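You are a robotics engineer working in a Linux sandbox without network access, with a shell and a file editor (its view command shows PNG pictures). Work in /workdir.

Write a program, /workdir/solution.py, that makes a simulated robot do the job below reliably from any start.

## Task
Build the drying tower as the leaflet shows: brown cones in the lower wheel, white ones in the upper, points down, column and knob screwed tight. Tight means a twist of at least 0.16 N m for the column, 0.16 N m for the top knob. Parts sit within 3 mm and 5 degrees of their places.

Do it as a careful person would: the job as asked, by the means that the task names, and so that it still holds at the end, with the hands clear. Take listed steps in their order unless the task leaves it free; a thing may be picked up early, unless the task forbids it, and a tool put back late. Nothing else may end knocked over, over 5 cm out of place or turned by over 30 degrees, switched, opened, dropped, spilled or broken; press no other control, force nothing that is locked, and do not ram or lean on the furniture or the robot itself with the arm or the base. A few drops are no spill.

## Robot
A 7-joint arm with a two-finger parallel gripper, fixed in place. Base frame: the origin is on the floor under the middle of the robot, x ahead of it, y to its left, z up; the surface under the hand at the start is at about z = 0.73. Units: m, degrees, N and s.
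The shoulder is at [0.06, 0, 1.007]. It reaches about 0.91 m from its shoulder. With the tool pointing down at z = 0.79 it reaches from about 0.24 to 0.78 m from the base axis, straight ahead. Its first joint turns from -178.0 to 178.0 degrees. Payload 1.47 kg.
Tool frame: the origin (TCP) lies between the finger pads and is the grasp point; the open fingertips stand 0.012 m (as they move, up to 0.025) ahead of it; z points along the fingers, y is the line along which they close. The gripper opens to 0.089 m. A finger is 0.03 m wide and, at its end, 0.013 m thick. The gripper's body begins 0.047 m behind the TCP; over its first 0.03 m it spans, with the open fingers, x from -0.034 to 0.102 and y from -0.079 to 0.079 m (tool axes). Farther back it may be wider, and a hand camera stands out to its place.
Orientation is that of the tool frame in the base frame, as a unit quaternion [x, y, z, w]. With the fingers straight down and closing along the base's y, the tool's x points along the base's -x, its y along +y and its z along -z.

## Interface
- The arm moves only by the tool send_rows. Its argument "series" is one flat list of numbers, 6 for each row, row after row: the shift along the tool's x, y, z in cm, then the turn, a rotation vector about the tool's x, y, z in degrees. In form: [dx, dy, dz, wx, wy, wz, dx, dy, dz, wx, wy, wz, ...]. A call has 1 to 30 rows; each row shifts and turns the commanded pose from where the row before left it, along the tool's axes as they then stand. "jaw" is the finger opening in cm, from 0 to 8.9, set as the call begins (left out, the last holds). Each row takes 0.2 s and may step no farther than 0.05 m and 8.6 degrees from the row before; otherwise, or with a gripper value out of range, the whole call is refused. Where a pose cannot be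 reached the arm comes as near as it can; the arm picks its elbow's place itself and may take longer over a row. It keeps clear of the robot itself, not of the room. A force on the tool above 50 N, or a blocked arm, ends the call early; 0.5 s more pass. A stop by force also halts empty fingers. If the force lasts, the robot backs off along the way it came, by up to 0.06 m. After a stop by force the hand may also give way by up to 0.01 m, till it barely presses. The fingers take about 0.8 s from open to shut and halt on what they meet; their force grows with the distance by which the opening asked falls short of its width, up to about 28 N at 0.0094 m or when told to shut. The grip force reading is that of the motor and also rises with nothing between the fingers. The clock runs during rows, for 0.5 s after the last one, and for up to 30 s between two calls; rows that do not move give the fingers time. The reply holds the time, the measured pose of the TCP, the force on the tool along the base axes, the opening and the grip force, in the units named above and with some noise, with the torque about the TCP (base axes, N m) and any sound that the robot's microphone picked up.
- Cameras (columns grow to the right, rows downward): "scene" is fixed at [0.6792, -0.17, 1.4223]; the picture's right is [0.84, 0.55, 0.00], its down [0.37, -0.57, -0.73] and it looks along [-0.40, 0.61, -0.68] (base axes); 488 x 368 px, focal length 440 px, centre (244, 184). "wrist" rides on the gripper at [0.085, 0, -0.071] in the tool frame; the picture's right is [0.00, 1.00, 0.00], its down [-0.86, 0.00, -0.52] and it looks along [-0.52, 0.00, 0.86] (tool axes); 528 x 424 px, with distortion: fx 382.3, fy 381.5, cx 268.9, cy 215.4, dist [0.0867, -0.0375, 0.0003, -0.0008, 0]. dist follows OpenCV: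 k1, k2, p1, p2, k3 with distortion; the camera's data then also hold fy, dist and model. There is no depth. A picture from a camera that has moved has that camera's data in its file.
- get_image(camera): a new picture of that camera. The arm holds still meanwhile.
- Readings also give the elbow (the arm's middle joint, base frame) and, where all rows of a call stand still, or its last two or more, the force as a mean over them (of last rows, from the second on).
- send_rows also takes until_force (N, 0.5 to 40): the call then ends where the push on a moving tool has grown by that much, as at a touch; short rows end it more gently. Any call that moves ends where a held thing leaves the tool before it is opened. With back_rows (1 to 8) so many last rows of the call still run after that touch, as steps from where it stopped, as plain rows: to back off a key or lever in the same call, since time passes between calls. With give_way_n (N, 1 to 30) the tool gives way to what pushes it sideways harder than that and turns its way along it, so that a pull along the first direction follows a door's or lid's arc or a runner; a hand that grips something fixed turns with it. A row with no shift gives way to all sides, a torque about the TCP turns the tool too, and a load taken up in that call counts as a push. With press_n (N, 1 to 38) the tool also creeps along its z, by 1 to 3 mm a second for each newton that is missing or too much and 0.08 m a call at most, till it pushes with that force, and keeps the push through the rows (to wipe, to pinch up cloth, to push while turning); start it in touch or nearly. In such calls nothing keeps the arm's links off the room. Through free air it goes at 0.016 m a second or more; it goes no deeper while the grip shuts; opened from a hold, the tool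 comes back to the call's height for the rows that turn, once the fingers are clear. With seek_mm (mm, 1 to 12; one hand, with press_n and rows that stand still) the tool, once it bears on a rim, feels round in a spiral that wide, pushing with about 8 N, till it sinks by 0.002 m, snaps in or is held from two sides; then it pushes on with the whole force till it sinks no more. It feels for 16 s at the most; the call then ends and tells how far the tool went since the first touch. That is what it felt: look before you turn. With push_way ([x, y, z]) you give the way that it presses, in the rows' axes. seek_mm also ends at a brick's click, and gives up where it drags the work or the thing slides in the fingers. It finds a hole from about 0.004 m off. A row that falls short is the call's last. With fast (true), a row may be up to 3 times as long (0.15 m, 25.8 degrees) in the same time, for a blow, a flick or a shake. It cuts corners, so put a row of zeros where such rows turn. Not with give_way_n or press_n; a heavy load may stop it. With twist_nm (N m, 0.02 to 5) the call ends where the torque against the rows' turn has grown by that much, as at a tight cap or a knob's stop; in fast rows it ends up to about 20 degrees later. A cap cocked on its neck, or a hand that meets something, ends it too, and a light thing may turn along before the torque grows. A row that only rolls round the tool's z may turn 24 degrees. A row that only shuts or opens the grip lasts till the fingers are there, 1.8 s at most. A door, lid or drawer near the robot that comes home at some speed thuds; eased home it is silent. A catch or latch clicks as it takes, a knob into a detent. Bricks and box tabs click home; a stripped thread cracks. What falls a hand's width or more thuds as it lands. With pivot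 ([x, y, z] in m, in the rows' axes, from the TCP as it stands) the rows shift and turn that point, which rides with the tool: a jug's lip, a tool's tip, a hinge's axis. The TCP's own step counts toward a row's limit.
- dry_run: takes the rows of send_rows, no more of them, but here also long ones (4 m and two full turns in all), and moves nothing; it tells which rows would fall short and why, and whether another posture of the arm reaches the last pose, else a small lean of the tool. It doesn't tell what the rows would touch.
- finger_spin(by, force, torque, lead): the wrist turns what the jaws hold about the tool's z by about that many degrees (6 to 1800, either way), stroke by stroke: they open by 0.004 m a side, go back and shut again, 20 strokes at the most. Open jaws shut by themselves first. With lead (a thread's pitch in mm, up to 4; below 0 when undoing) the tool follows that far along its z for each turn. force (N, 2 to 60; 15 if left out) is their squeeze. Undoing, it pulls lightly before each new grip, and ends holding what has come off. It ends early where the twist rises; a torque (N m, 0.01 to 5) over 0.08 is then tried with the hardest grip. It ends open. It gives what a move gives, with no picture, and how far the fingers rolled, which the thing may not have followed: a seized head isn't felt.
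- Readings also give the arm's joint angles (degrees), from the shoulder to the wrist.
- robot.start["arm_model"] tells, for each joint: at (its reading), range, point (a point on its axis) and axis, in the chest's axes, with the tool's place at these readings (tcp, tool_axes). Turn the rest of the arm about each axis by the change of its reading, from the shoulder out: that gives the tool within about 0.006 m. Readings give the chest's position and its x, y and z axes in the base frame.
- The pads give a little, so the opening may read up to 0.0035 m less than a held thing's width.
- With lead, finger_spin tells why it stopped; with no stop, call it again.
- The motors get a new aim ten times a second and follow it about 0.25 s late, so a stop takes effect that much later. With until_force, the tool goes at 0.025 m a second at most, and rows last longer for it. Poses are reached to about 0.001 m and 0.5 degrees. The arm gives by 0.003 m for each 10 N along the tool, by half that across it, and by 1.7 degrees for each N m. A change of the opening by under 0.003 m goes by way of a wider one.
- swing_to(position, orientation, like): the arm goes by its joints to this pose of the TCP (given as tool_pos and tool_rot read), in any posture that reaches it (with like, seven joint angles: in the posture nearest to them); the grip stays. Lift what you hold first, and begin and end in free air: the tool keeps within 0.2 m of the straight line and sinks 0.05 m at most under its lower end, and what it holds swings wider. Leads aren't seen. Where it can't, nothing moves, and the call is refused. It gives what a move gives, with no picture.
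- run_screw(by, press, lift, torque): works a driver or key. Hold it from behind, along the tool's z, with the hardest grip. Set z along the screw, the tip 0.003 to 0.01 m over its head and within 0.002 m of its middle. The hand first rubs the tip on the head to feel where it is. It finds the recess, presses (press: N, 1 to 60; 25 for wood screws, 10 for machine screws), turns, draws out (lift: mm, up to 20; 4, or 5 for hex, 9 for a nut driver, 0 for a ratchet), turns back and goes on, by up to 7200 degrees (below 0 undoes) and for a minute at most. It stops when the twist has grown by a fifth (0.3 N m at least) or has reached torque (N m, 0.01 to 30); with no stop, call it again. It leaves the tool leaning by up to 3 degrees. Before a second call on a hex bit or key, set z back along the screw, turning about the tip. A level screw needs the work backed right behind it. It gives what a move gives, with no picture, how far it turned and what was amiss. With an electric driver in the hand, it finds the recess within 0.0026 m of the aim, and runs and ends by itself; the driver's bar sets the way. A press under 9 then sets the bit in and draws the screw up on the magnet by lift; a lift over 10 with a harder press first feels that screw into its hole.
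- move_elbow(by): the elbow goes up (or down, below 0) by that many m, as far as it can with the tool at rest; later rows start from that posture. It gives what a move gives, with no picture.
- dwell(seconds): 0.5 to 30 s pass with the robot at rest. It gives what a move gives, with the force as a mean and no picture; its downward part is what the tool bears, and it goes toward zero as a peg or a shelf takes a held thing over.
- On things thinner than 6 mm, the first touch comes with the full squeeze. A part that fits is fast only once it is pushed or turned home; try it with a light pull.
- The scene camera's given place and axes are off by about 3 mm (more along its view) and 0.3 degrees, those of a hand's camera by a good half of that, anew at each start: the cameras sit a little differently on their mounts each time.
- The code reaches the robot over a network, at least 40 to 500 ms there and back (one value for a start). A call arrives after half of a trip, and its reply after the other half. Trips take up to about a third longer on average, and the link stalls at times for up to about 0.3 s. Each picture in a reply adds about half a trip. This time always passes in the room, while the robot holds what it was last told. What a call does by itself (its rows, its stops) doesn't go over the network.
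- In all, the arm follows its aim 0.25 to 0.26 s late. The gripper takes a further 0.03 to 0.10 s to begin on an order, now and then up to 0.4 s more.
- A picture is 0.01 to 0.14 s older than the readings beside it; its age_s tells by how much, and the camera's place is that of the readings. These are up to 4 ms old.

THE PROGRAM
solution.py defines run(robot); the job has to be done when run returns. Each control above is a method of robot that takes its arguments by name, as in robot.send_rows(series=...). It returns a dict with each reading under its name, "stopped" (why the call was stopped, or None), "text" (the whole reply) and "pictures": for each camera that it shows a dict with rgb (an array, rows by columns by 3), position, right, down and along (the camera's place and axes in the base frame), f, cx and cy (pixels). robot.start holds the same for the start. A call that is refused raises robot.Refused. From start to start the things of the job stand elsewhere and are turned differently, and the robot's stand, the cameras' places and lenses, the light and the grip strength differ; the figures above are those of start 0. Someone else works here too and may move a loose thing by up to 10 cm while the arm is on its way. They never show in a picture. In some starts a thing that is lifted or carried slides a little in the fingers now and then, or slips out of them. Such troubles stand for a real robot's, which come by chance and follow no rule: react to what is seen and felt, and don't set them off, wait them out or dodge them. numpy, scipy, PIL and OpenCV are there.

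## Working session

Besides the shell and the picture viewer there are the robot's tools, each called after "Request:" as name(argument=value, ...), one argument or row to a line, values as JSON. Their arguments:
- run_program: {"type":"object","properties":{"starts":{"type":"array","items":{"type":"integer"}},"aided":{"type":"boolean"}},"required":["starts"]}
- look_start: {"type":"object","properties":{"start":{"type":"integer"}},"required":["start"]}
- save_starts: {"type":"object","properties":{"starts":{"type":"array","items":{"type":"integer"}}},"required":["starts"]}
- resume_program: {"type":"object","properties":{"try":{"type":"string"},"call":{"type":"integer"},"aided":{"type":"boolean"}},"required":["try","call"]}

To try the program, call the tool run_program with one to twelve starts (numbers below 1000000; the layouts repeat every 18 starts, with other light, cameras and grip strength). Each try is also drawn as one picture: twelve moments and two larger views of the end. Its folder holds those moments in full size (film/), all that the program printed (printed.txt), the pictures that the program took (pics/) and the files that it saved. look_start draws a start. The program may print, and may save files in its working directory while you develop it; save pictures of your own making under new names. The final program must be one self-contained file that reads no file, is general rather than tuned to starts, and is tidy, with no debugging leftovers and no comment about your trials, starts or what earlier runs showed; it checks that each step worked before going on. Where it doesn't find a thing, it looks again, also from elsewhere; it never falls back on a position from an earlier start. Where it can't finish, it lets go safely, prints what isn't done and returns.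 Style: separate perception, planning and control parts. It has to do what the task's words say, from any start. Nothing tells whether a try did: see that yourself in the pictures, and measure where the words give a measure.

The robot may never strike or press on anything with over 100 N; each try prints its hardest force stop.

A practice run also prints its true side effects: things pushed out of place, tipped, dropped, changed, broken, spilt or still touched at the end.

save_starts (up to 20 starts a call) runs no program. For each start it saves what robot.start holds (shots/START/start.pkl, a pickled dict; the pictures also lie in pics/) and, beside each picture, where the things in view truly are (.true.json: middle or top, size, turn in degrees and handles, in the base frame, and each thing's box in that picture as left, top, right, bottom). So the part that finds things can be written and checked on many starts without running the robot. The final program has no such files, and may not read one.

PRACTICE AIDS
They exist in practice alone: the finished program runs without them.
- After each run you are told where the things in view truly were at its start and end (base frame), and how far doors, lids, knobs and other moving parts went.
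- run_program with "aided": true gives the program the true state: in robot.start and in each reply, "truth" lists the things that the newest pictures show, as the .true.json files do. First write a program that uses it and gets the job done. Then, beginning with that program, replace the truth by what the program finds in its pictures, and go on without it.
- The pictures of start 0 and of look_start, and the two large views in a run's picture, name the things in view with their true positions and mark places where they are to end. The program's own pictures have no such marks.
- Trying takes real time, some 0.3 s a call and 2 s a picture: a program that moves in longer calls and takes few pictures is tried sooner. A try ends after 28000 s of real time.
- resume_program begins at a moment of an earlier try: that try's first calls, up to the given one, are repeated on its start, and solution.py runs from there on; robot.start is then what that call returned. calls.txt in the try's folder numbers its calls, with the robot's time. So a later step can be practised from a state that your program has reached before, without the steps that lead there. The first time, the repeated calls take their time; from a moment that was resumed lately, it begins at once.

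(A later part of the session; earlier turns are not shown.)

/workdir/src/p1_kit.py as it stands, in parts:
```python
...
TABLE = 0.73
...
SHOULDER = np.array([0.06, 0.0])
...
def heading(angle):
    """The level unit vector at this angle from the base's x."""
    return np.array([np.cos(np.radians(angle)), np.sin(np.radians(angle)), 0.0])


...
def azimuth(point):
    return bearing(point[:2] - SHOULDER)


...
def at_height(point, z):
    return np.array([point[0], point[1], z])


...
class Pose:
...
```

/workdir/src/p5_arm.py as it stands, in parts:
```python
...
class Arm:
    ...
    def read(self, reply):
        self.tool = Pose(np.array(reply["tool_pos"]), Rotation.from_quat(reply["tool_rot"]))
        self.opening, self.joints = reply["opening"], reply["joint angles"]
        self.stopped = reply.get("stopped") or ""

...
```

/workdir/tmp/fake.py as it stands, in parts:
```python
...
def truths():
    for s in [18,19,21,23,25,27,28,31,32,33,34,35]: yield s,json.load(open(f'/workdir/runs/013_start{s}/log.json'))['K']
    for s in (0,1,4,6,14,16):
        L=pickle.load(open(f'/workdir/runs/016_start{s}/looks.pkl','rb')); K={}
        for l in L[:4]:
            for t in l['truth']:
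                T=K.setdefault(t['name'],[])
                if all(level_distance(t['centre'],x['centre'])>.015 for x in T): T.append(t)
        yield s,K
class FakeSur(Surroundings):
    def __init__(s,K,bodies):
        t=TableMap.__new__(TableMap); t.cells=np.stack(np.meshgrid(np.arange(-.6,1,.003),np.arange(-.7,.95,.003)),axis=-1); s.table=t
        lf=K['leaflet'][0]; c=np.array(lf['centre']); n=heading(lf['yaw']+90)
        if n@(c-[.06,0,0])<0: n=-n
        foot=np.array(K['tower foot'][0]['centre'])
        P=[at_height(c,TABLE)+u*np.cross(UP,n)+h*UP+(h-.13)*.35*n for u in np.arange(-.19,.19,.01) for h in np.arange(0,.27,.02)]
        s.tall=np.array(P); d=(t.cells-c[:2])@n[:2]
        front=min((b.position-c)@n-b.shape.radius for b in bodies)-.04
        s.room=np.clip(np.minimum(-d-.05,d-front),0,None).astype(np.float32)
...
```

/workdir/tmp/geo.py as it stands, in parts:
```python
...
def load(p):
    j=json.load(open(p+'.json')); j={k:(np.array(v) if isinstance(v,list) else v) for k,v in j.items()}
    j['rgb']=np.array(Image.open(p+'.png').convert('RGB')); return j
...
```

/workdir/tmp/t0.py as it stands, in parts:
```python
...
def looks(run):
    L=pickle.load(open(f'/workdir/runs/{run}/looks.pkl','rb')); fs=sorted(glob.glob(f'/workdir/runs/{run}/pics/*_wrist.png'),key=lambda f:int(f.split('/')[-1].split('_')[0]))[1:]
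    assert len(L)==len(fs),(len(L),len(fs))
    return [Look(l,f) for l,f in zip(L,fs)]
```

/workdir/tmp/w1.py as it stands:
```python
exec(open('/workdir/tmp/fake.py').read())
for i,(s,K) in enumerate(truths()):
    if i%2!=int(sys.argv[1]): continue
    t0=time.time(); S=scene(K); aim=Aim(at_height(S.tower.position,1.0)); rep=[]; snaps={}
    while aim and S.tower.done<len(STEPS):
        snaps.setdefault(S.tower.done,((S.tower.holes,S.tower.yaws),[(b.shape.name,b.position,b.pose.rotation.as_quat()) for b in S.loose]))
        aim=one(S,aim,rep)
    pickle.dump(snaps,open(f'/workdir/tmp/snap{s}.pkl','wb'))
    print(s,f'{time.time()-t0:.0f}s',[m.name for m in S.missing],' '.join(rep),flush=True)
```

```bash
cd /workdir; sed -n 1,330p src/p3*.py
```

```text
def tints(view):
    """Redness, blueness and lightness of each pixel, as logarithms."""
    red, green, blue = np.moveaxis(np.log(view.image + 4), 2, 0)
    return red - green, blue - green, (red + green + blue) / 3


def table_tint(views):
    """Redness and blueness of the bare table: the commonest warm tint in the pictures."""
    red, blue, light = np.concatenate([np.reshape(tints(v), (3, -1))[:, ::7] for v in views], axis=1)
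    warm = (red - blue > 0.15) & (light > np.median(light) - 0.2)
    tint = np.median(red[warm]), np.median(blue[warm])
    for _ in range(3):
        near = warm & (np.hypot(red - tint[0], blue - tint[1]) < 0.1)
        tint = np.median(red[near]), np.median(blue[near])
    return tint


def above(value, limit, softness):
    return np.clip(0.5 + (value - limit) / (2 * softness), 0, 1)


def disc_kernel(radius):
    return cv2.getStructuringElement(cv2.MORPH_ELLIPSE, (2 * int(np.clip(radius, 1, 80)) + 1,) * 2)


def broad(mask, radius, rim):
    """The parts of a mask that can hold a disc of this radius, with a rim around them; in pixels."""
    core = cv2.distanceTransform(mask.astype(np.uint8), cv2.DIST_L2, 5) > radius
    return cv2.distanceTransform((~core).astype(np.uint8), cv2.DIST_L2, 5) < radius + rim


def local_mean(value, weight, default, size=91):
    """The weighted mean around each pixel; it tends to the default where there is little weight."""
    return (cv2.blur(value * weight, (size, size)) + 0.05 * default) / (cv2.blur(weight, (size, size)) + 0.05)


@functools.lru_cache(maxsize=20)
def materials(view, tint):
    """How much each pixel looks like each material, judged against the table around it."""
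    red, blue, light = tints(view)
    glare = (view.image[..., 0] > 248) & (view.image[..., 2] < view.image[..., 1] - 12)
    yellowness = (tint[1] - blue) * glare
    glare &= broad(glare, 7, 10)
    red, blue = (red - tint[0]) * ~glare, (blue - tint[1]) * ~glare
    wooden = above(-np.hypot(red / 0.08, blue / 0.1), -1.2, 0.3) * view.clear
    light = light - np.average(light, weights=wooden + 1e-3)
    for size in (301, 151, 91):
        light = light - local_mean(light, wooden, 0.0, size)
        wooden *= above(light, -0.25, 0.1)
    wooden *= ~glare
    red, blue = (value - np.clip(local_mean(value, wooden, 0.0), -0.05, 0.05) * ~glare for value in (red, blue))
    wooden = above(-np.hypot(red / 0.08, blue / 0.1), -1, 0.3)
    colourless = above(red, -0.27, 0.04) * above(-blue, -0.48, 0.05)
    neutral = above(blue - red, 0.17, 0.07) * colourless
    found = {
        "table": wooden * above(light, -0.75, 0.15),
        "blue": above(blue, 0.5, 0.06),
        "green": above(-red, 0.25, 0.04) * above(-blue, -0.3, 0.06),
        "black": neutral * above(-light, 0.62, 0.15),
        "pale": neutral * above(light, -0.62, 0.15),
        "white": above(blue - red, 0.1, 0.06) * colourless,
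        "dark wood": above(red, 0.02, 0.03) * above(-light, 0.4, 0.1),
        "brown": above(np.maximum(red - blue + 0.25 * np.clip(light, -0.8, 0), 2.8 * yellowness), 0.19, 0.05),
    }
    return {name: (value * view.clear).astype(np.float32) for name, value in found.items()}


def table_reaches(views, angle):
    """Whether the views show bare table in this direction from the robot."""
    points = at_height(SHOULDER, TABLE) + np.outer(np.arange(0.4, 0.9, 0.01), heading(angle))
    tint = table_tint(views)
    return np.max([sample(materials(view, tint)["table"], view.project(points)) for view in views], axis=0).sum() > 5


class TableMap:
    """Several views of the table, merged on a level grid around the robot."""

    CELL, SPAN, VIEW_SPAN = 0.003, 0.95, 0.45

    def __init__(self, views, tint):
        self.views = views
        self.materials = [materials(view, tint) for view in views]
        eyes = np.array([view.eye[:2] for view in views])
        low = np.maximum(eyes.min(axis=0) - self.VIEW_SPAN, SHOULDER - self.SPAN)
        high = np.minimum(eyes.max(axis=0) + self.VIEW_SPAN, SHOULDER + self.SPAN)
        self.cells = np.stack(np.meshgrid(*(np.arange(a, b, self.CELL) for a, b in zip(low, high))), axis=-1)
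        self.pixels = {}

    def index(self, points):
        """Row and column of the cells under these points."""
        cell = np.round((points[..., :2] - self.cells[0, 0]) / self.CELL).astype(int)
        cell = np.clip(cell, 0, np.array(self.cells.shape[1::-1]) - 1)
        return cell[..., 1], cell[..., 0]

    def layers(self, material, height):
        """For each view: the material and the visibility on a plane this high over the table."""
        if height not in self.pixels:
            plane = np.dstack([self.cells, np.full(self.cells.shape[:2], TABLE + height)])
            self.pixels[height] = [view.project(plane).astype(np.float32) for view in self.views]
        return [(sample(found[material], pixels), sample(view.clear, pixels))
                for view, found, pixels in zip(self.views, self.materials, self.pixels[height])]

    def share(self, material, height, kernel):
        """The material's share under the kernel at each cell; it fades where little was seen."""
        amount, seen = np.sum(self.layers(material, height), axis=0)
        kernel = kernel.astype(np.float32) / kernel.sum()
        return cv2.filter2D(amount, -1, kernel) / np.maximum(cv2.filter2D(seen, -1, kernel), 0.7)

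    def stencil(self, radius):
        ticks = np.arange(-int(radius / self.CELL), int(radius / self.CELL) + 1) * self.CELL
        return np.meshgrid(ticks, ticks)

    def ring(self, material, height, inner, outer):
        distance = np.hypot(*self.stencil(outer))
        return self.share(material, height, (distance >= inner) & (distance <= outer))

    def peaks(self, score, least, apart):
        """Places on the table where the score peaks, the best first."""
        score, places = score.copy(), []
        while score.max() > least and len(places) < 8:
            row, column = np.unravel_index(score.argmax(), score.shape)
            places.append((at_height(self.cells[row, column], TABLE), float(score.max())))
            cv2.circle(score, (int(column), int(row)), int(apart / self.CELL), 0, -1)
        return places

    def candidates(self, shape, lift=0.0):
        """Places where the colours suggest that this part stands upright, this high over the table."""
        if shape is FOOT:
            score = self.ring("green", 0.01, 0.025, 0.07) - self.ring("green", 0.01, 0.073, 0.085)
        elif shape is WHEEL:
            score = self.ring("blue", lift + DISC, 0.022, 0.06) - self.ring("blue", lift + DISC, 0.066, 0.075)
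        elif shape is KNOB:
            score = self.ring("black", 0.015, 0, 0.015) * self.ring("table", 0.0, 0.027, 0.04) ** 2
        else:
            metal = self.ring("pale", lift + 0.062, 0, 0.012) + self.ring("pale", lift + 0.107, 0, 0.005)
            around = sum(self.ring(material, lift + 0.062, 0.022, 0.04) for material in ("table", "blue", "green"))
            score = metal / 2 * np.minimum(around, 1) ** 2
        return self.peaks(score, 0.2, max(shape.radius, 0.02))

    def block(self):
        """The pose in which the carrying block best covers the dark wood, and how well."""
        wood, seen = np.sum(self.layers("dark wood", BLOCK.height), axis=0)
        rough = self.ring("dark wood", BLOCK.height, 0, 0.07) * self.ring("table", 0.0, 0.11, 0.14)
        best = (None, 0.0)
        x, y = self.stencil(BLOCK.radius + 0.02)
        for place, _ in self.peaks(rough, 0.1, 0.12):
            row, column = self.index(place)
            size = len(x) // 2 + 25
            window = np.s_[max(row - size, 0):row + size, max(column - size, 0):column + size]
            for yaw in range(0, 180, 3):
                along, across = (np.abs(x * h[0] + y * h[1]) for h in (heading(yaw), heading(yaw + 90)))
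                beyond = np.maximum(along - BLOCK.half[0], across - BLOCK.half[1])
                kernel = (beyond < 0) * 1.0 - ((beyond > 0.003) & (beyond < 0.02))
                score = cv2.filter2D((wood / np.maximum(seen, 1))[window], -1, kernel / (beyond < 0).sum())
                if score.max() > best[1]:
                    cell = self.cells[window][np.unravel_index(score.argmax(), score.shape)]
                    best = (Pose(at_height(cell, TABLE), about_z(yaw)), float(score.max()))
        return best

    def bare(self):
        """The cells where some view shows the table, and the cells that any view shows."""
        table, seen = np.max(self.layers("table", 0.0), axis=0)
        return cv2.medianBlur((table > 0.5).astype(np.uint8), 5) > 0, seen > 0.5


def colour_share(views, tint, cone, others):
    """How much of the cone's visible flank has its colour."""
    values = []
    for view in views:
        points = cone.pose.apply(np.outer(np.linspace(0.1, 0.85, 16) * cone.shape.height, UP))
        points = points[in_sight(view, points, others)]
        if len(points):
            values += list(sample(materials(view, tint)["brown" if cone.shape is BROWN else "white"], view.project(points)))
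    return float(np.mean(values)) if len(values) >= 4 else 0.0


def spin_to_holes(views, wheel, others=()):
    """The wheel turned so that its holes, open or filled, match the spots of other colour in the pictures."""
    trials = [wheel.spun(angle) for angle in range(0, int(HOLE_STEP), 3)]
    middles = np.array([trial.pose.apply(WHEEL_HOLES) for trial in trials]).reshape(-1, 3)
    oddness, count = np.zeros(len(trials)), np.zeros(len(trials))
    for view in views:
        seen = in_sight(view, middles, others).reshape(len(trials), -1)
        colours = np.log(sample(view.image, view.project(middles)) + 4).reshape(*seen.shape, 3)
        if seen.any():
            change = colours - np.median(colours[seen], axis=0)
            oddness += (np.minimum(np.maximum(-change.mean(axis=-1), change[..., 0] - change[..., 2]), 0.6) * seen).sum(axis=1)
            count += seen.sum(axis=1)
    return trials[int(np.argmax(oddness / (count + 1)))]


def ends_swapped(views, knob, others):
    """Whether the knob's bore, a dark spot amid one end, shows where this pose has its top."""
    darkness = []
    for height in (-0.0005, KNOB.height + 0.0005):
        points = knob.pose.apply(np.vstack([circle(0.0015, height, 6), circle(0.007, height, 6)]))
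        lights = [np.log(sample(view.image, view.project(points)).sum(axis=1) + 12) for view in views
                  if in_sight(view, points, [knob, *others]).all()]
        darkness.append(np.mean([np.median(light[6:]) - light[:6].mean() for light in lights] or [0.2]))
    return darkness[1] > darkness[0]


def slide_along(views, body, others):
    """The body moved along its axis to where the views confirm most of its edges."""
    trials = [Body(body.shape, body.pose.shifted(body.pose.axis * body.shape.height * share))
              for share in np.linspace(-0.4, 0.4, 23)]
    return max(trials, key=lambda trial: fit(views, trial, SLIDE * 0.05, others, reaches=(2,))[1])


def locate(views, body, others=(), extent=0.8):
    """Finds a body near its pose. Returns it and the share of its edges that were confirmed."""
    body = search(views, body, SLIDE, extent, others)
    if body.shape is WHEEL:
        body = spin_to_holes(views, fit(views, body, SLIDE, others)[0], others)
    body, share = fit(views, body, SLIDE_AND_SPIN if body.shape in (WHEEL, BLOCK) else SLIDE, others)
    upside_down = body.shape is KNOB and body.pose.lean < 4 and ends_swapped(views, body, others)
    return body, 0.0 if upside_down else share


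def besides(bodies, body):
    return [other for other in bodies if other is not body]


def follow_tower(views, tower, others, extent=0.4):
    """The tower as the views show it near its last place, and the share of its top's edges confirmed."""
    others = [*others, *(body for body in tower.bodies if body not in tower.top)]
    top = Body(Group(tower.top), tower.disc.pose)
    trials = [search(views, top, ways, size, others) for ways, size in ((SLIDE_AND_SPIN[2:], 0.6), (SLIDE, extent))]
    top, share = max((fit(views, trial, SLIDE_AND_SPIN, others) for trial in trials), key=lambda result: result[1])
    if tower.disc.shape is WHEEL:
        spun = spin_to_holes(views, top, others)
        if abs(wrap(spun.pose.yaw - top.pose.yaw, HOLE_STEP)) > 3:
            rival = max((fit(views, spun.spun(k * HOLE_STEP), SLIDE_AND_SPIN, others)
                         for k in range(5 if tower.cones else 1)), key=lambda result: result[1])
            top, share = rival if rival[1] > share + 0.02 else (top, share)
        tower = tower.turned(tower.level, top.pose.yaw)
    if level_distance(top.position, tower.position) > 0.0015:
        tower = replace(tower, position=at_height(top.position, TABLE))
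    return tower, share


def held_pose(view, held, others):
    """The held body in the tool frame: as it was, unless the picture clearly shows it elsewhere.

    It may have slid up or down, which a cone shows too little, or swung about the pads if it is held aslant.
    """
    body, pad = Body(held.shape, view.tool * held.pose), view.tool.apply(0.017 * UP)
    slide, swing = np.append(UP, np.zeros(3)), np.append(np.zeros(3), view.tool.rotation.apply([0.0, 1.0, 0.0]))
    _, before = fit([view], body, np.array([0.0002 * slide]), others, pad, (2,))
    if held.shape not in CONES:
        body = search([view], body, np.array([0.01 * slide]), 1.0, others)
    ways = [slide * (0.0002 if held.shape in CONES else 0.003), swing * (0.002 if held.pose.lean > 165 else 0.03)]
    body, share = fit([view], body, np.array(ways), others, pad)
    return Body(held.shape, view.tool.inverse() * body.pose) if share > max(before + 0.06, 0.3) else held


def seated_pose(views, body, others):
    """A mounted body as the views show it: it may ride high or lean. A cone's height shows too little to search for."""
    if body.shape not in CONES:
        body = search(views, body, ANY_WAY[[2]], 1.2, others)
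    return fit(views, body, ANY_WAY[2:5] * 0.3, others)


def in_place(views, body, bodies):
    """Whether the views show a mounted body upright and all the way down."""
    seen, share = seated_pose(views, body, besides(bodies, body))
    return share > 0.35 and abs(seen.position[2] - body.position[2]) < 0.0035 and seen.pose.lean < 5


def find_upright(table, shape, count, others):
    """Up to so many parts of this shape that stand on the table clear of the others, surest first."""
    found = []
    for place, colour in table.candidates(shape) if count else []:
        if all(other.distance(place + 0.002 * UP) > shape.radius - 0.008 for other in others):
            body, edges = locate(table.views, Body(shape, Pose(place)), others)
            if colour * edges > 0.2:
                found.append((colour * edges, body))
    best = []
    for _, body in sorted(found, key=lambda item: -item[0]):
        if all(level_distance(body.position, other.position) > 1.5 * shape.radius for other in best):
            best.append(body)
    return best[:count]


def find_cones(views, tint, poses, others):
    """The cones that stand in any of these poses, the surest first."""
    found = []
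    for pose in poses:
        around = [*others, *(Body(WHITE, other) for other in poses if other is not pose)]
        share, shape = max(((colour_share(views, tint, Body(shape, pose), around), shape) for shape in CONES),
                           key=lambda option: option[0])
        found.append((share, Body(shape, pose)))
    return [cone for share, cone in sorted(found, key=lambda option: -option[0]) if share > 0.45]


def find_tower(table, tower):
    """The tower, at its last place or elsewhere on the table; None if it is not found."""
    lift = tower.disc.position[2] - TABLE if tower else 0.0
    trials = [replace(tower, position=place) if tower else Tower(place)
              for place, _ in table.candidates(tower.disc.shape if tower else FOOT, lift)[:3]]
    best = (0.3, None)
    for trial in [tower] * bool(tower) + trials:
        trial, share = follow_tower(table.views, trial, [], 0.8)
        if share > best[0] + 0.1:
            best = (share, trial)
    return best[1]


MATERIALS = {WHEEL: "blue", COLUMN: "pale", KNOB: "black", BROWN: "brown", WHITE: "pale"}


def depth_map(view, bodies):
    """For each pixel, the distance to the nearest of the bodies; far where there is none."""
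    depth = np.full(view.clear.shape, 9.0, np.float32)
    for body in bodies:
        points = body.pose.apply(body.shape.skin)
        points = points[sample(np.ones_like(depth), view.project(points)) > 0.99]
        if len(points):
            distances, own = np.linalg.norm(points - view.eye, axis=1), np.full_like(depth, 9.0)
            np.minimum.at(own, tuple(view.project(points).astype(int).T[::-1]), distances)
            depth = np.minimum(depth, cv2.erode(own, disc_kernel(0.005 * view.focal[0] / np.median(distances))))
    return depth


class Cloud:
    """The evidence for a part's material in each cell of the space around a place.

    A view speaks for a cell or against it, unless a known body hides the cell
```

```bash
cd /workdir; sed -n 330,600p src/p3*.py; cat dev/debug.py dev/drops.py dev/short.sh
```

```text
    A view speaks for a cell or against it, unless a known body hides the cell
    or the material shows there anyway: on a known body, or on something too large.
    """

    HEIGHT = 0.23

    def __init__(self, views, tint, shape, bodies, place, span, cell):
        self.shape, self.cell = shape, cell
        self.corner = at_height(place - span, TABLE - cell / 2)
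        ticks = [np.arange(0, size, cell) for size in (2 * span, 2 * span, self.HEIGHT)]
        self.cells = self.corner + np.stack(np.meshgrid(*ticks, indexing="ij"), axis=-1)
        flat = self.cells.reshape(len(ticks[0]), -1, 3).astype(np.float32)
        alike = [body for body in bodies if MATERIALS.get(body.shape) == MATERIALS[shape]]
        votes, voters = np.zeros((2, *flat.shape[:2]))
        for view in views:
            found, pixels, depths = materials(view, tint), view.project(flat), depth_map(view, bodies)
            size = (shape.radius + 0.005) * view.focal[0] / np.linalg.norm(view.eye - place)
            foreign = broad((cv2.blur(found["table"], (3, 3)) < 0.5) & (depths > 5), 1.2 * size, 0.5 * size)
            telling = view.clear * (depth_map(view, alike) > 5) * ~foreign
            seen = sample(telling, pixels) * (np.linalg.norm(flat - view.eye, axis=-1) < sample(depths, pixels) + 0.006)
            votes += seen * (sample(found[MATERIALS[shape]], pixels) - 0.6) / 0.4
            voters += seen
        self.evidence = (votes / (voters + 1)).reshape(self.cells.shape[:3])
        self.gaps = self.cells[..., 2] - TABLE
        for body in bodies:
            low, high = (self.index(body.middle + k * (body.shape.radius + 0.05)) for k in (-1, 1))
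            box = tuple(slice(a, b + 1) for a, b in zip(low, high))
            self.gaps[box] = np.minimum(self.gaps[box], body.distance(self.cells[box]))
        self.evidence[self.gaps < 0] = -1
        self.evidence[self.gaps > max(shape.height, 2 * shape.radius)] = -1

    def index(self, points):
        cell = np.round((points - self.corner) / self.cell).astype(int)
        return tuple(np.moveaxis(np.clip(cell, 0, np.array(self.cells.shape[:3]) - 1), -1, 0))

    def support(self, middles, axes, doubt=1.0):
        """The mean evidence inside the part, less if it hovers, for poses given by its middle and its axis.

        The doubt is the weight of the evidence against it.
        """
        skin = self.shape.skin[::len(self.shape.skin) // 50 + 1]
        core = (skin - self.shape.height / 2 * UP) * [0.7, 0.7, 0.9]
        across = unit(np.cross(axes, [0.6, 0.8, 1e-3]))
        cells = self.index(middles[..., None, :] + core @ np.stack([across, np.cross(axes, across), axes], axis=-2))
        evidence, hovering = self.evidence[cells], np.maximum(self.gaps[cells].min(axis=-1) - 0.008, 0)
        return np.maximum(evidence, doubt * evidence).mean(axis=-1) - 20 * doubt * hovering

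    def guesses(self, count):
        """Unlike poses in which the part holds the most evidence, each with that evidence; the best first."""
        dice = np.random.default_rng(0)
        smooth = gaussian_filter(np.maximum(self.evidence, 0), self.shape.radius / self.cell / 2)
        tops = smooth == maximum_filter(smooth, 3)
        middles = np.repeat(self.cells[tops][np.argsort(-smooth[tops])[:70]], 3, axis=0)
        choices = unit(dice.normal(size=(len(middles), 300, 3)))
        rows = np.arange(len(middles))
        axes = choices[rows, self.support(middles[:, None], choices, 0.0).argmax(axis=1)]
        for size, doubt in zip(np.geomspace(1.0, 0.1, 16), np.linspace(0, 1, 16) ** 2):
            steps = dice.normal(size=(len(rows), 40, 7)) * size * (np.arange(40) > 0)[:, None]
            trial_middles = (middles[:, None] + steps[..., :1] * axes[:, None] * self.shape.height / 4
                             + 0.003 * steps[..., 1:4])
            trial_axes = unit(axes[:, None] + 0.12 * steps[..., 4:])
            values = self.support(trial_middles, trial_axes, doubt)
            middles, axes = (trials[rows, values.argmax(axis=1)] for trials in (trial_middles, trial_axes))
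        found = []
        for value, middle, axis in sorted(zip(values.max(axis=1), middles, axes), key=lambda item: -item[0]):
            if all(np.linalg.norm(middle - other.middle) > 0.02 or abs(axis @ other.pose.axis) < 0.97
                   for _, other in found):
                found.append((float(value), Body.along(self.shape, middle, axis)))
        return found[:count]


def settled(body):
    """The body set straight if it nearly stands on an end, and on the table if it nearly touches it."""
    if not 4 < body.pose.lean < 176:
        turn = np.cross(body.pose.axis, np.sign(body.pose.axis[2]) * UP)
        body = Body(body.shape, nudged(body.pose, np.append(np.zeros(3), turn), body.middle))
    gap = body.pose.apply(body.shape.skin)[:, 2].min() - TABLE
    return Body(body.shape, body.pose.shifted(-gap * UP)) if gap < 0.0035 else body


def rough_poses(views, tint, shape, bodies, place, span):
    """Rough poses of a part within this span of a place, each with its evidence.

    A wheel falls more or less flat, and a standing column mirrors the table: these are sought on the map.
    """
    found, table = [], TableMap(views, tint)
    if shape is not WHEEL:
        found = Cloud(views, tint, shape, bodies, place, span, 0.0015 + span / 110).guesses(5)
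    for lift in {WHEEL: (0.0, 0.015, 0.035, 0.06, 0.09, 0.125), COLUMN: (0.0, 0.03, 0.045, 0.065)}.get(shape, ()):
        found += [(evidence, Body(shape, Pose(spot + lift * UP))) for spot, evidence in table.candidates(shape, lift)[:3]
                  if level_distance(spot, place) < 1.4 * span]
    return [(evidence, body) for evidence, body in found if evidence > 0.11
            and all(np.linalg.norm(other.middle - body.middle) > 0.8 * shape.radius for other in bodies if other.shape is shape)]


def variants(body):
    """The poses that are easily taken for this rough one."""
    shape, axis = body.shape, body.pose.axis
    if shape is KNOB:
        return [Body.along(shape, body.middle, way) for way in (UP, *map(heading, range(0, 180, 30)))]
    if shape is WHEEL or body.pose.lean == 0:
        return [body]
    found = [body]
    if abs(axis[2]) < 0.4 and body.middle[2] < TABLE + 0.03:
        found.append(Body.along(shape, at_height(body.middle, TABLE + 0.85 * shape.radius), heading(bearing(axis))))
    return found + [other.flipped() for other in found]


def refine(views, body, others):
    """Fits a part to the views from a rough pose. Returns it and the share of its edges confirmed."""
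    shape = body.shape
    body, _ = fit(views, body, ANY_WAY * 0.5, others, body.middle, {WHEEL: (16, 12, 8, 6, 4), COLUMN: (9, 6, 4)}.get(shape, (6, 4)))
    if shape is WHEEL:
        body = spin_to_holes(views, body, others)
    elif shape is not KNOB:
        body = slide_along(views, body, others)
    elif ends_swapped(views, body, others):
        body = body.flipped()
    return fit(views, body, ANY_WAY * 0.5, others, body.middle)


def find_fallen(views, tint, shape, bodies, place, expected=None):
    """The part near this place in any pose, from close views, and how sure that is."""
    seeds = [body for _, body in rough_poses(views, tint, shape, bodies, place, 0.11)] + ([expected] if expected else [])
    fits = [refine(views, body, bodies) for seed in seeds for body in variants(seed)]
    if not fits:
        return None, 0.0
    best = max(fits, key=lambda result: result[1])
    if shape in CONES:
        best = max(best, refine(views, best[0].flipped(), bodies), key=lambda result: result[1])
    return settled(best[0]), best[1]


def hints(views, scene, shape, centres):
    """Places around the centres where views from above suggest a missing part, the likeliest first."""
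    found = []
    for centre in centres:
        nearest = sorted(views, key=lambda view: level_distance(view.eye, centre))[:5]
        found += rough_poses(nearest, scene.tint, shape, scene.bodies, at_height(centre, TABLE + 0.05), 0.28)
    places = []
    for _, body in sorted(found, key=lambda guess: -guess[0]):
        if scene.surroundings.covers(body.middle) and all(level_distance(body.middle, other) > 0.05 for other in places):
            places.append(body.middle)
    return places[:3]


class Surroundings:
    """What the table map tells beyond the known bodies: free room, the front edge, tall things."""

    TALL, LEAN = 0.28, 0.35

    def __init__(self, table, bodies):
        self.table = table
        bare, seen = table.bare()
        floor = np.dstack([table.cells, np.full(bare.shape, TABLE + 0.008)])
        known = np.zeros_like(bare)
        for body in bodies:
            near = np.abs(table.cells - body.position[:2]).max(axis=-1) < body.shape.radius + 0.01
            known[near] |= body.distance(floor[near]) < 0.008
        self.room = cv2.distanceTransform((bare | known).astype(np.uint8), cv2.DIST_L2, 5) * table.CELL
        unknown = cv2.morphologyEx((seen & ~bare & ~known).astype(np.uint8), cv2.MORPH_OPEN, np.ones((11, 11)))
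        radii = np.arange(0.15, table.SPAN, 0.01)
        rays = at_height(SHOULDER, TABLE) + circle(1.0, 0.0, 480)[:, None] * radii[:, None]
        inside = np.all((rays[..., :2] > table.cells[0, 0]) & (rays[..., :2] < table.cells[-1, -1]), axis=-1)
        past_edge = np.cumsum((bare | known)[table.index(rays)] & inside, axis=1) > 2
        tall = past_edge & inside & (unknown[table.index(rays)] > 0)
        points = []
        for height in np.arange(0.0, self.TALL, 0.02):
            solid = (tall & np.roll(tall, int(height * self.LEAN / 0.01), axis=1)).astype(np.uint8)
            points.append(rays[solid > cv2.erode(solid, np.ones((3, 3)))] + height * UP)
        self.tall = np.vstack(points)

    def covers(self, point):
        """Whether the point lies over the table, and within the arm's reach."""
        return reach_of(point) < 0.85 and self.room_at(point + circle(0.08, 0.0, 12)).max() > 0.01

    def room_at(self, points):
        """How far the table reaches around these points, apart from the known bodies on it."""
        return self.room[self.table.index(points)]


class Scene:
    """What is known of the table: the tower, the loose parts, the block and the surroundings."""

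    def __init__(self):
        self.tower, self.loose, self.tint, self.surroundings = None, [], None, None

    @property
    def bodies(self):
        return (self.tower.bodies if self.tower else []) + self.loose

    @property
    def missing(self):
        """The shapes of the parts that are neither mounted nor found, in the leaflet's order."""
        shapes = [step.shape for step in STEPS[self.tower.done if self.tower else 0:]]
        for body in self.loose:
            if body.shape in shapes:
                shapes.remove(body.shape)
        return shapes

    @property
    def slots(self):
        return [block.pose * Pose(slot) for block in self.loose if block.shape is BLOCK for slot in BLOCK_SLOTS]

    def add(self, body):
        """Takes note of a part if one like it is missing, and tells so. A cone in a slot gets that slot's pose."""
        for slot in self.slots if body.shape in CONES and body.pose.lean < 10 else []:
            if level_distance(slot.position, body.position) < 0.005 and body.position[2] < slot.position[2] + 0.012:
                body = Body(body.shape, slot)
        new = body.shape in self.missing and all(other.distance(body.middle) > 0 for other in self.loose)
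        if new:
            self.loose.append(body)
        return new

    def remove(self, body):
        """Forgets a loose part, or a cone in the uppermost wheel."""
        if body in self.loose:
            self.loose.remove(body)
        else:
            self.tower = self.tower.without(body)

    def stands_ready(self, body):
        """Whether a loose part stands as the kit has it: a cone in a slot, any other upright on the table."""
        if body.shape in CONES:
            return any(np.allclose(slot.position, body.position, atol=0.004) for slot in self.slots) and body.pose.lean < 4
        return body.pose.lean < 4 and body.position[2] < TABLE + 0.004

    def follow_block(self, table):
        """Finds the carrying block, and moves the cones in its slots along with it. Returns block and cones."""
        pose, score = table.block()
        kept = [body for body in self.loose if body.shape is BLOCK]
        kept += [body for body in self.loose if body.shape in CONES and self.stands_ready(body)]
        if score < 0.4:
            return kept
        block, _ = locate(table.views, Body(BLOCK, pose))
        if not kept:
            self.loose.append(block)
            return [block]
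        shift = block.spun(180 * (abs(wrap(block.pose.yaw - kept[0].pose.yaw)) > 90)).pose * kept[0].pose.inverse()
        for body in kept:
            body.pose = shift * body.pose
        return kept

    def survey(self, views, untouched):
        """Updates the scene from views from above, and tells whether they show the tower.

        Parts that are still where they were are kept. While the kit is untouched, all parts stand upright.
        """
        self.tint = table_tint(views)
        table = TableMap(views, self.tint)
        tower = find_tower(table, self.tower)
        self.tower = tower or self.tower
        kept = self.follow_block(table)
        for body in [body for body in self.loose if body not in kept]:
            seen, share = locate(views, body, besides(self.bodies, body), 0.4)
            if share > 0.4:
                kept.append(seen)
        self.loose = kept
        if untouched:
            for cone in find_cones(views, self.tint, self.slots, kept[:1]):
                self.add(cone)
            for shape in (WHEEL, KNOB, COLUMN):
                for body in find_upright(table, shape, self.missing.count(shape), self.bodies):
                    self.add(body)
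        self.surroundings = Surroundings(table, self.bodies)
        return bool(tower)


# ---- development harness ----
import pickle, time, traceback, sys
np.set_printoptions(precision=1, suppress=True, linewidth=200)
LOGF = open('dev.log', 'w')
def log(*a):
    print(*a, file=LOGF); LOGF.flush()
def pk(p): return None if p is None else (p.position.tolist(), p.rotation.as_quat().tolist())
def bk(b): return None if b is None else (b.shape.name, pk(b.pose))
class Spy:
    def __init__(s, robot):
        s.r = robot; s.start = robot.start; s.Refused = robot.Refused; s.truth = robot.start.get('truth'); s.n = 0; s.t = 0; s.last = robot.start
    def __getattr__(s, name):
        def f(**k):
            s.n += 1
            r = getattr(s.r, name)(**k)
            if r.get('truth'): s.truth = r['truth']
            if 'time_s' in r: s.t = r['time_s']; s.last = r
            if name not in ('get_image', 'dry_run', 'move_elbow') and ((r.get('stopped') and 'changed by as much' not in r['stopped']) or 'heard' in r['text'] or 'out of reach' in r['text'] or name == 'finger_spin' or 'press_n' in k):
                extra = [l for l in r['text'].split('\n')[11:] if not l.startswith(('joints allow', 'chest'))]
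                log(f'    #{s.n} {name} p={r["tool_pos"]} F={r["force"]} o={r["opening"]} J={np.round(r["joint angles"]).astype(int).tolist()}', str(extra)[:(150 if 'seek_mm' not in k else 190)])
            return r
        return f
NAMES = {'foot': 'tower foot', 'wheel': 'cone wheel', 'knob': 'top knob'}
def truth_err(body):
    if body is None: return ''
    T = [t for t in (SPY.truth or []) if t['name'] == NAMES.get(body.shape.name, body.shape.name)]
    if not T: return ''
    c = body.point(body.shape.height / 2); t = min(T, key=lambda t: np.linalg.norm(np.array(t['centre']) - c))
    s = f"err {(c - t['centre']) * 1e3} lean {body.pose.lean:.1f}/{t['tilt']}"
    if body.shape is WHEEL: s += f" yaw {wrap(body.pose.yaw - t['yaw'], 72):.1f}"
    return s
def wrap_fn(name, after):
    f = globals()[name]
    def g(*a, **k):
        r = f(*a, **k); after(r, *a); return r
    globals()[name] = g
def where(p): return f'({reach_of(p):.2f}@{azimuth(p):.0f} z{(p[2] - TABLE) * 1e3:.0f})'
def brief(x):
    if isinstance(x, Grasp): x = x.aim
    if isinstance(x, Aim): return f'r={reach_of(x.position):.3f} roll={x.roll:.0f} pitch={x.pitch:.0f}'
    if isinstance(x, Body): return f'{x.shape.name}{where(x.middle)} lean {x.pose.lean:.0f}'
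    if isinstance(x, Step): return x.shape.name
    if isinstance(x, Turned): return x.name
    if isinstance(x, np.ndarray): return where(x)
    if isinstance(x, (tuple, list)) and x and isinstance(x[0], Seat): return f'{len(x)} seats lean {x[0].pose.lean:.0f}'
    return ''
LOOKS = []
def run(robot):
    global SPY
    SPY = Spy(robot); B = Builder(SPY); quiet = [0]
    look = Arm.look
    def look2(s):
        v = look(s)
        T = B.scene.tower
        LOOKS.append(dict(n=SPY.n, tag=[f.name for f in traceback.extract_stack()[:-1] if f.name in Builder.__dict__][-3:], tool=pk(s.tool), opening=s.opening, mount=s.mount.tolist(), truth=SPY.truth,
                          held=bk(B.held), loose=[bk(b) for b in B.scene.loose], tower=T and (T.position.tolist(), T.holes, T.yaws), tint=B.scene.tint))
        pickle.dump(LOOKS, open('looks.pkl', 'wb'))
        return v
    Arm.look = look2
    def traced(name):
        f = getattr(Builder, name)
        def g(s, *a, **k):
            log(f'#{SPY.n} t={SPY.t} cpu={time.process_time():.0f} {name} {" ".join(map(brief, a))} J={np.round(s.arm.joints).astype(int).tolist()}')
            return f(s, *a, **k)
        setattr(Builder, name, g)
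    for n in ('survey', 'calibrate', 'take', 'mount', 'set_down', 'lay_down', 'screw', 'look_for', 'final_check', 'recover', 'withdraw'): traced(n)
    sv = Scene.survey
    def sv2(s, views, untouched):
        quiet[0] += 1; r = sv(s, views, untouched); quiet[0] -= 1
        log('  surveyed', r, len(views), ' '.join(f'{b.shape.name[:5]}{where(b.position)}' + (f'lean{b.pose.lean:.0f}' if b.pose.lean > 1 else '') for b in s.loose + s.bodies[:1] if b.shape not in CONES or b.pose.lean > 1), 'missing', [m.name for m in s.missing]); return r
    Scene.survey = sv2
    wrap_fn('locate', lambda r, views, body, *a: quiet[0] or log(f'  locate {body.shape.name} share {r[1]:.2f} moved {(r[0].position - body.position) * 1e3} {wrap(r[0].pose.yaw - body.pose.yaw, 72):.1f}', truth_err(r[0])))
    wrap_fn('held_pose', lambda r, view, held, *a: log(f'  held {held.shape.name} at {r.position * 1e3} ' + ('same' if r is held else f'MOVED {(r.position - held.position) * 1e3} turn {(r.pose.rotation * held.pose.rotation.inv()).as_rotvec(degrees=True)}') + f' o={SPY.last["opening"]}', truth_err(Body(held.shape, view.tool * r.pose))))
    wrap_fn('seated_pose', lambda r, views, body, *a: log(f'  seated {body.shape.name} share {r[1]:.2f} dz {(r[0].position - body.position)[2] * 1e3:.1f} lean {r[0].pose.lean:.1f}', truth_err(body)))
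    wrap_fn('follow_tower', lambda r, views, t, *a: quiet[0] or log(f'  tower share {r[1]:.2f} moved {(r[0].position - t.position) * 1e3} {np.subtract(r[0].yaws, t.yaws)}', truth_err(r[0].disc)))
    wrap_fn('find_fallen', lambda r, *a: log(f'  fallen {brief(r[0])} share {r[1]:.2f}', truth_err(r[0])))
    wrap_fn('hints', lambda r, *a: log(f'  hints cpu={time.process_time():.0f}', ' '.join(map(where, r))))
    wrap_fn('in_place', lambda r, *a: r or log('  NOT IN PLACE'))
    low = Builder.lower
    def low2(s, *a, **k):
        r = low(s, *a, **k); log(f'  lowered high={r * 1e3:.1f} {brief(s.arm.aim)} off {(s.arm.tool.position - s.arm.commanded.position) * 1e3}'); return r
    Builder.lower = low2
    init = Setback.__init__
    def init2(s, *a): log(f'#{SPY.n} !!! SETBACK', *a); init(s, *a)
    Setback.__init__ = init2
    if 'sabotage' in globals(): sabotage(B)
    try:
        r = B.build(); B.withdraw(); print('RESULT', r or 'built')
    except Exception:
        log(traceback.format_exc()); print('CRASH', traceback.format_exc()[-300:])
    log(f'END #{SPY.n} t={SPY.t} done={B.scene.tower and B.scene.tower.done} cpu={time.process_time():.0f}')


def sabotage(B):
    import random
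    rng = random.Random(int(abs(B.middle) * 1000) + int(SPY.start['pictures']['wrist']['rgb'].sum()) % 1000 + SEED)
    count = [0]; travel = Builder.travel; per = collections.Counter()
    def travel2(s, goal, opening=None):
        if not s.held or count[0] >= MAXDROPS or per[s.scene.tower.done] >= 1 or rng.random() > CHANCE[s.held.shape.name] or level_distance(goal.position, s.arm.tool.position) < 0.03:
            return travel(s, goal, opening)
        count[0] += 1; per[s.scene.tower.done] += 1
        legs = s.planner.route(s.arm.aim, goal, s.arm.opening, s.held)
        way = [s.arm.aim] + [a for leg in legs for a in leg]
        way = [b for a, c in zip(way, way[1:]) for b in a.line_to(c, 0.036, 8.0) if np.linalg.norm(c.position - a.position) > 1e-4]
        k = rng.randrange(0, len(way))
        s.arm.send([a.pose for a in way[:k]] or [s.arm.commanded])
        log(f'  DROP {brief(s.carried)} at row {k}/{len(way)} tower {level_distance(s.carried.middle, s.scene.tower.position):.3f}')
        s.arm.width = None
        if rng.random() < KEEP: raise Setback('deliberate half slip')
        s.arm.jaw = HANDLES[s.held.shape].wide
        s.arm.send([a.pose for a in (way[k:k + 1] * 2)], jaw=HANDLES[s.held.shape].wide * 100)
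        s.arm.call('dwell', s.arm.commanded, seconds=1.5)
        raise Setback('deliberate drop')
    Builder.travel = travel2
SEED, MAXDROPS, KEEP = 0, 5, .2
CHANCE = {'wheel': .3, 'column': .6, 'knob': .7, 'brown cone': .3, 'white cone': .4}
#!/bin/bash
# events of a run: setbacks with a little context
for d in /workdir/runs/$1*; do echo "== $(basename $d)"; grep -E "SETBACK|fallen|hints|NOT IN|set_down|lay_down|MOVED|high=(1[2-9]|[2-9][0-9])|END|Traceback|DROP|out of reach|LANDED|lean [1-9][0-9]+ r=" $d/dev.log | sed -E "s/ J=[^]]*]$//; s/ t=[0-9.]+ cpu=[0-9]+//" | cut -c1-230; done
```

```bash
cd /workdir; python - <<'E'
import re
s=open('tmp/fake.py').read()
s=s.replace("""        lf=K['leaflet'][0]; c=np.array(lf['centre']); n=heading(lf['yaw']+90)
""","""        if 'leaflet' in K: lf=K['leaflet'][0]
        else:
            m=np.mean([b.position for b in bodies],axis=0); a=azimuth(m)
            lf=dict(centre=at_height(SHOULDER,TABLE)+.85*heading(a),yaw=a-90)
        c=np.array(lf['centre']); n=heading(lf['yaw']+90)
""")
open('tmp/fake.py','w').write(s)
E
(timeout 560 python tmp/w1.py 0 > tmp/w1_0.txt 2>&1 &); timeout 560 python tmp/w1.py 1 > tmp/w1_1.txt 2>&1; sleep 5; cat tmp/w1_0.txt tmp/w1_1.txt
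```

```text
18 49s [] 0>-26 -15>0 0>0 0>-40 0>30 0>60 -15>-60 -15>2 0>0 0>0 0>20 0>-20 0>20 -15>-20
21 58s [] 0p20>67p20 0>0 0>0 0>-40 0>30 15>60 30>-60 0>-25 15>0 0>0 0>-20 0>20 15>20 30>-20
25 53s [] 0>-4 0>0 -60>0 0>40 0>-30 0>-60 -15>50 15>13 15>0 0>0 0>20 0>-20 0>20 -15>-20
28 75s [] 0>-21 0>0 0>0 0>-40 -75>-60 -75>30 30>60 15>29 45>0 0>0 0>-20 0>20 30>20 30>-20
32 72s [] 0p10>28p10 ASIDE col 0p20>0p20 15>0 0>0 15>40 -15>-30 15>60 30>-60 0>-1 ASIDE kno 135p-10>0p-10 0>0 0>0 15>20 -15>-20 15>20 30>-10
19 48s [] 0p10>-14p10 0>0 -45>0 -45>-40 -45>-60 -45>30 15>60 0>-17 -15>0 -45>0 -45>-20 -45>-20 15>20 -60>-50
23 58s [] 0>-16 15>0 0>0 15>-40 -60>-60 -60>30 0>60 0>-20 ASIDE kno 0p10>0p10 0>0 15>0 15>20 15>20 0>-20 0>-10
27 57s [] 0>10 0>0 0>0 0>40 -15>-30 15>60 30>-60 -15>-38 -30>0 0>0 15>20 -15>-20 15>20 30>0
31 59s [] 0>-27 -30>0 -45>0 -45>-40 -45>-60 -45>30 0>60 0>26 0>0 -45>0 -45>-30 -45>-20 15>20 -60>-50
33 63s [] 0p10>-15p10 ASIDE col 0p10>0p10 15>0 0>0 15>40 -15>-40 15>60 30>-60 0>19 0>0 0>0 15>20 -15>-20 15>20 30>0
35 85s [] 0p20>-22p20 0>0 -60>0 0>40 0>-30 0>-60 -15>60 0>29 15>0 -60>0 0>-20 0>20 0>-20 -15>10
Traceback (most recent call last):
  File "/workdir/tmp/w1.py", line 4, in <module>
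    t0=time.time(); S=scene(K); aim=Aim(at_height(S.tower.position,1.0)); rep=[]; snaps={}
                      ~~~~~^^^
  File "<string>", line 30, in scene
KeyError: 'carrying block'
```

```bash
cd /workdir; cat tmp/w1_0.txt | tail -3; ls shots | head -30; ls shots/0 shots/0/pics; python - <<'E'
import pickle,collections
for s in (0,1,4,6,14,16):
    L=pickle.load(open(f'/workdir/runs/016_start{s}/looks.pkl','rb'))
    print(s,[(l['tag'][-1],len(l['truth'] or [])) for l in L[:12]])
    print(collections.Counter(t['name'] for t in L[0]['truth']))
E
```

```text
                      ~~~~~^^^
  File "<string>", line 30, in scene
KeyError: 'carrying block'
0
1
10
11
12
13
14
15
16
17
2
3
4
5
6
7
8
9
shots/0:
pics
start.pkl

shots/0/pics:
000_scene.json
000_scene.png
000_scene.true.json
000_wrist.json
000_wrist.png
000_wrist.true.json
0 [('survey', 15), ('survey', 15), ('survey', 15), ('survey', 15), ('calibrate', 16), ('calibrate', 16), ('calibrate', 16), ('calibrate', 16), ('confirm', 16), ('confirm', 16), ('check_hold', 16), ('verify', 16)]
Counter({'brown cone': 5, 'white cone': 5, 'cone wheel': 2, 'tower foot': 1, 'column': 1, 'top knob': 1})
1 [('survey', 15), ('survey', 15), ('survey', 15), ('survey', 15), ('calibrate', 16), ('calibrate', 16), ('calibrate', 16), ('calibrate', 16), ('confirm', 16), ('confirm', 16), ('check_hold', 16), ('verify', 16)]
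Counter({'brown cone': 5, 'white cone': 5, 'cone wheel': 2, 'tower foot': 1, 'column': 1, 'top knob': 1})
4 [('survey', 15), ('survey', 15), ('survey', 15), ('survey', 15), ('calibrate', 16), ('calibrate', 16), ('calibrate', 16), ('calibrate', 16), ('confirm', 16), ('confirm', 16), ('check_hold', 16), ('verify', 16)]
Counter({'brown cone': 5, 'white cone': 5, 'cone wheel': 2, 'tower foot': 1, 'column': 1, 'top knob': 1})
6 [('survey', 15), ('survey', 15), ('survey', 15), ('survey', 15), ('calibrate', 16), ('calibrate', 16), ('calibrate', 16), ('calibrate', 16), ('confirm', 16), ('confirm', 16), ('check_hold', 16), ('verify', 16)]
Counter({'brown cone': 5, 'white cone': 5, 'cone wheel': 2, 'tower foot': 1, 'column': 1, 'top knob': 1})
14 [('survey', 15), ('survey', 15), ('survey', 15), ('survey', 15), ('calibrate', 16), ('calibrate', 16), ('calibrate', 16), ('calibrate', 16), ('confirm', 16), ('confirm', 16), ('check_hold', 16), ('verify', 16)]
Counter({'brown cone': 5, 'white cone': 5, 'cone wheel': 2, 'tower foot': 1, 'column': 1, 'top knob': 1})
16 [('survey', 15), ('survey', 16), ('survey', 15), ('survey', 15), ('calibrate', 16), ('calibrate', 16), ('calibrate', 16), ('calibrate', 16), ('confirm', 16), ('confirm', 16), ('check_hold', 16), ('verify', 16)]
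Counter({'brown cone': 5, 'white cone': 5, 'cone wheel': 2, 'tower foot': 1, 'column': 1, 'top knob': 1})
```

```bash
cd /workdir; python - <<'E'
s=open('tmp/fake.py').read()
s=s.replace("""        yield s,K
""","""        b=[x for x in L[8]['loose'] if x[0]=='carrying block'][0]
        K['carrying block']=[dict(centre=b[1][0],yaw=Pose(np.zeros(3),Rotation.from_quat(b[1][1])).yaw)]
        yield s,K
""")
open('tmp/fake.py','w').write(s)
s=open('tmp/w1.py').read()
s=s.replace("if i%2!=int(sys.argv[1]): continue","if i%2!=int(sys.argv[1]) or (len(sys.argv)>2 and i<int(sys.argv[2])): continue")
open('tmp/w1.py','w').write(s)
E
(timeout 560 python tmp/w1.py 0 10 > tmp/w1_0.txt 2>&1 &); timeout 560 python tmp/w1.py 1 12 > tmp/w1_1.txt 2>&1; sleep 60; cat tmp/w1_0.txt tmp/w1_1.txt
```

```text
34 69s [] 0>-33 -15>0 -60>0 0>-40 0>30 0>-50 -15>60 0>15 0>0 0>0 0>-20 0>20 0>20 -15>-20
0 89s [] 0>-26 -15>0 0>0 0>-40 0>30 0>60 -15>-60 -15>2 0>0 0>0 0>20 0>-20 0>20 -15>-20
4 86s [] 0p10>2p10 ASIDE col 0p10>0p10 0>0 -45>0 -45>-40 -45>30 15>60 0>-60 0>-4 15>0 -45>0 -45>-30 -45>-20 15>20 0>0
1 83s [] 0p10>-14p10 0>0 -45>0 -45>-40 -45>-60 -45>30 0>60 0>-17 -15>0 -45>0 -45>-20 -45>-20 15>20 -60>-50
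6 94s [] 0p30>-98p30 -30>0 0>0 0>-40 -30>30 15>60 30>-60 0>14 0>0 0>0 0>-20 -30>-20 15>20 30>20
16 65s [] 0>-33 -15>0 -60>0 0>-40 0>30 0>-50 -15>60 0>15 0>0 0>0 0>-20 0>20 0>20 -15>-20
```

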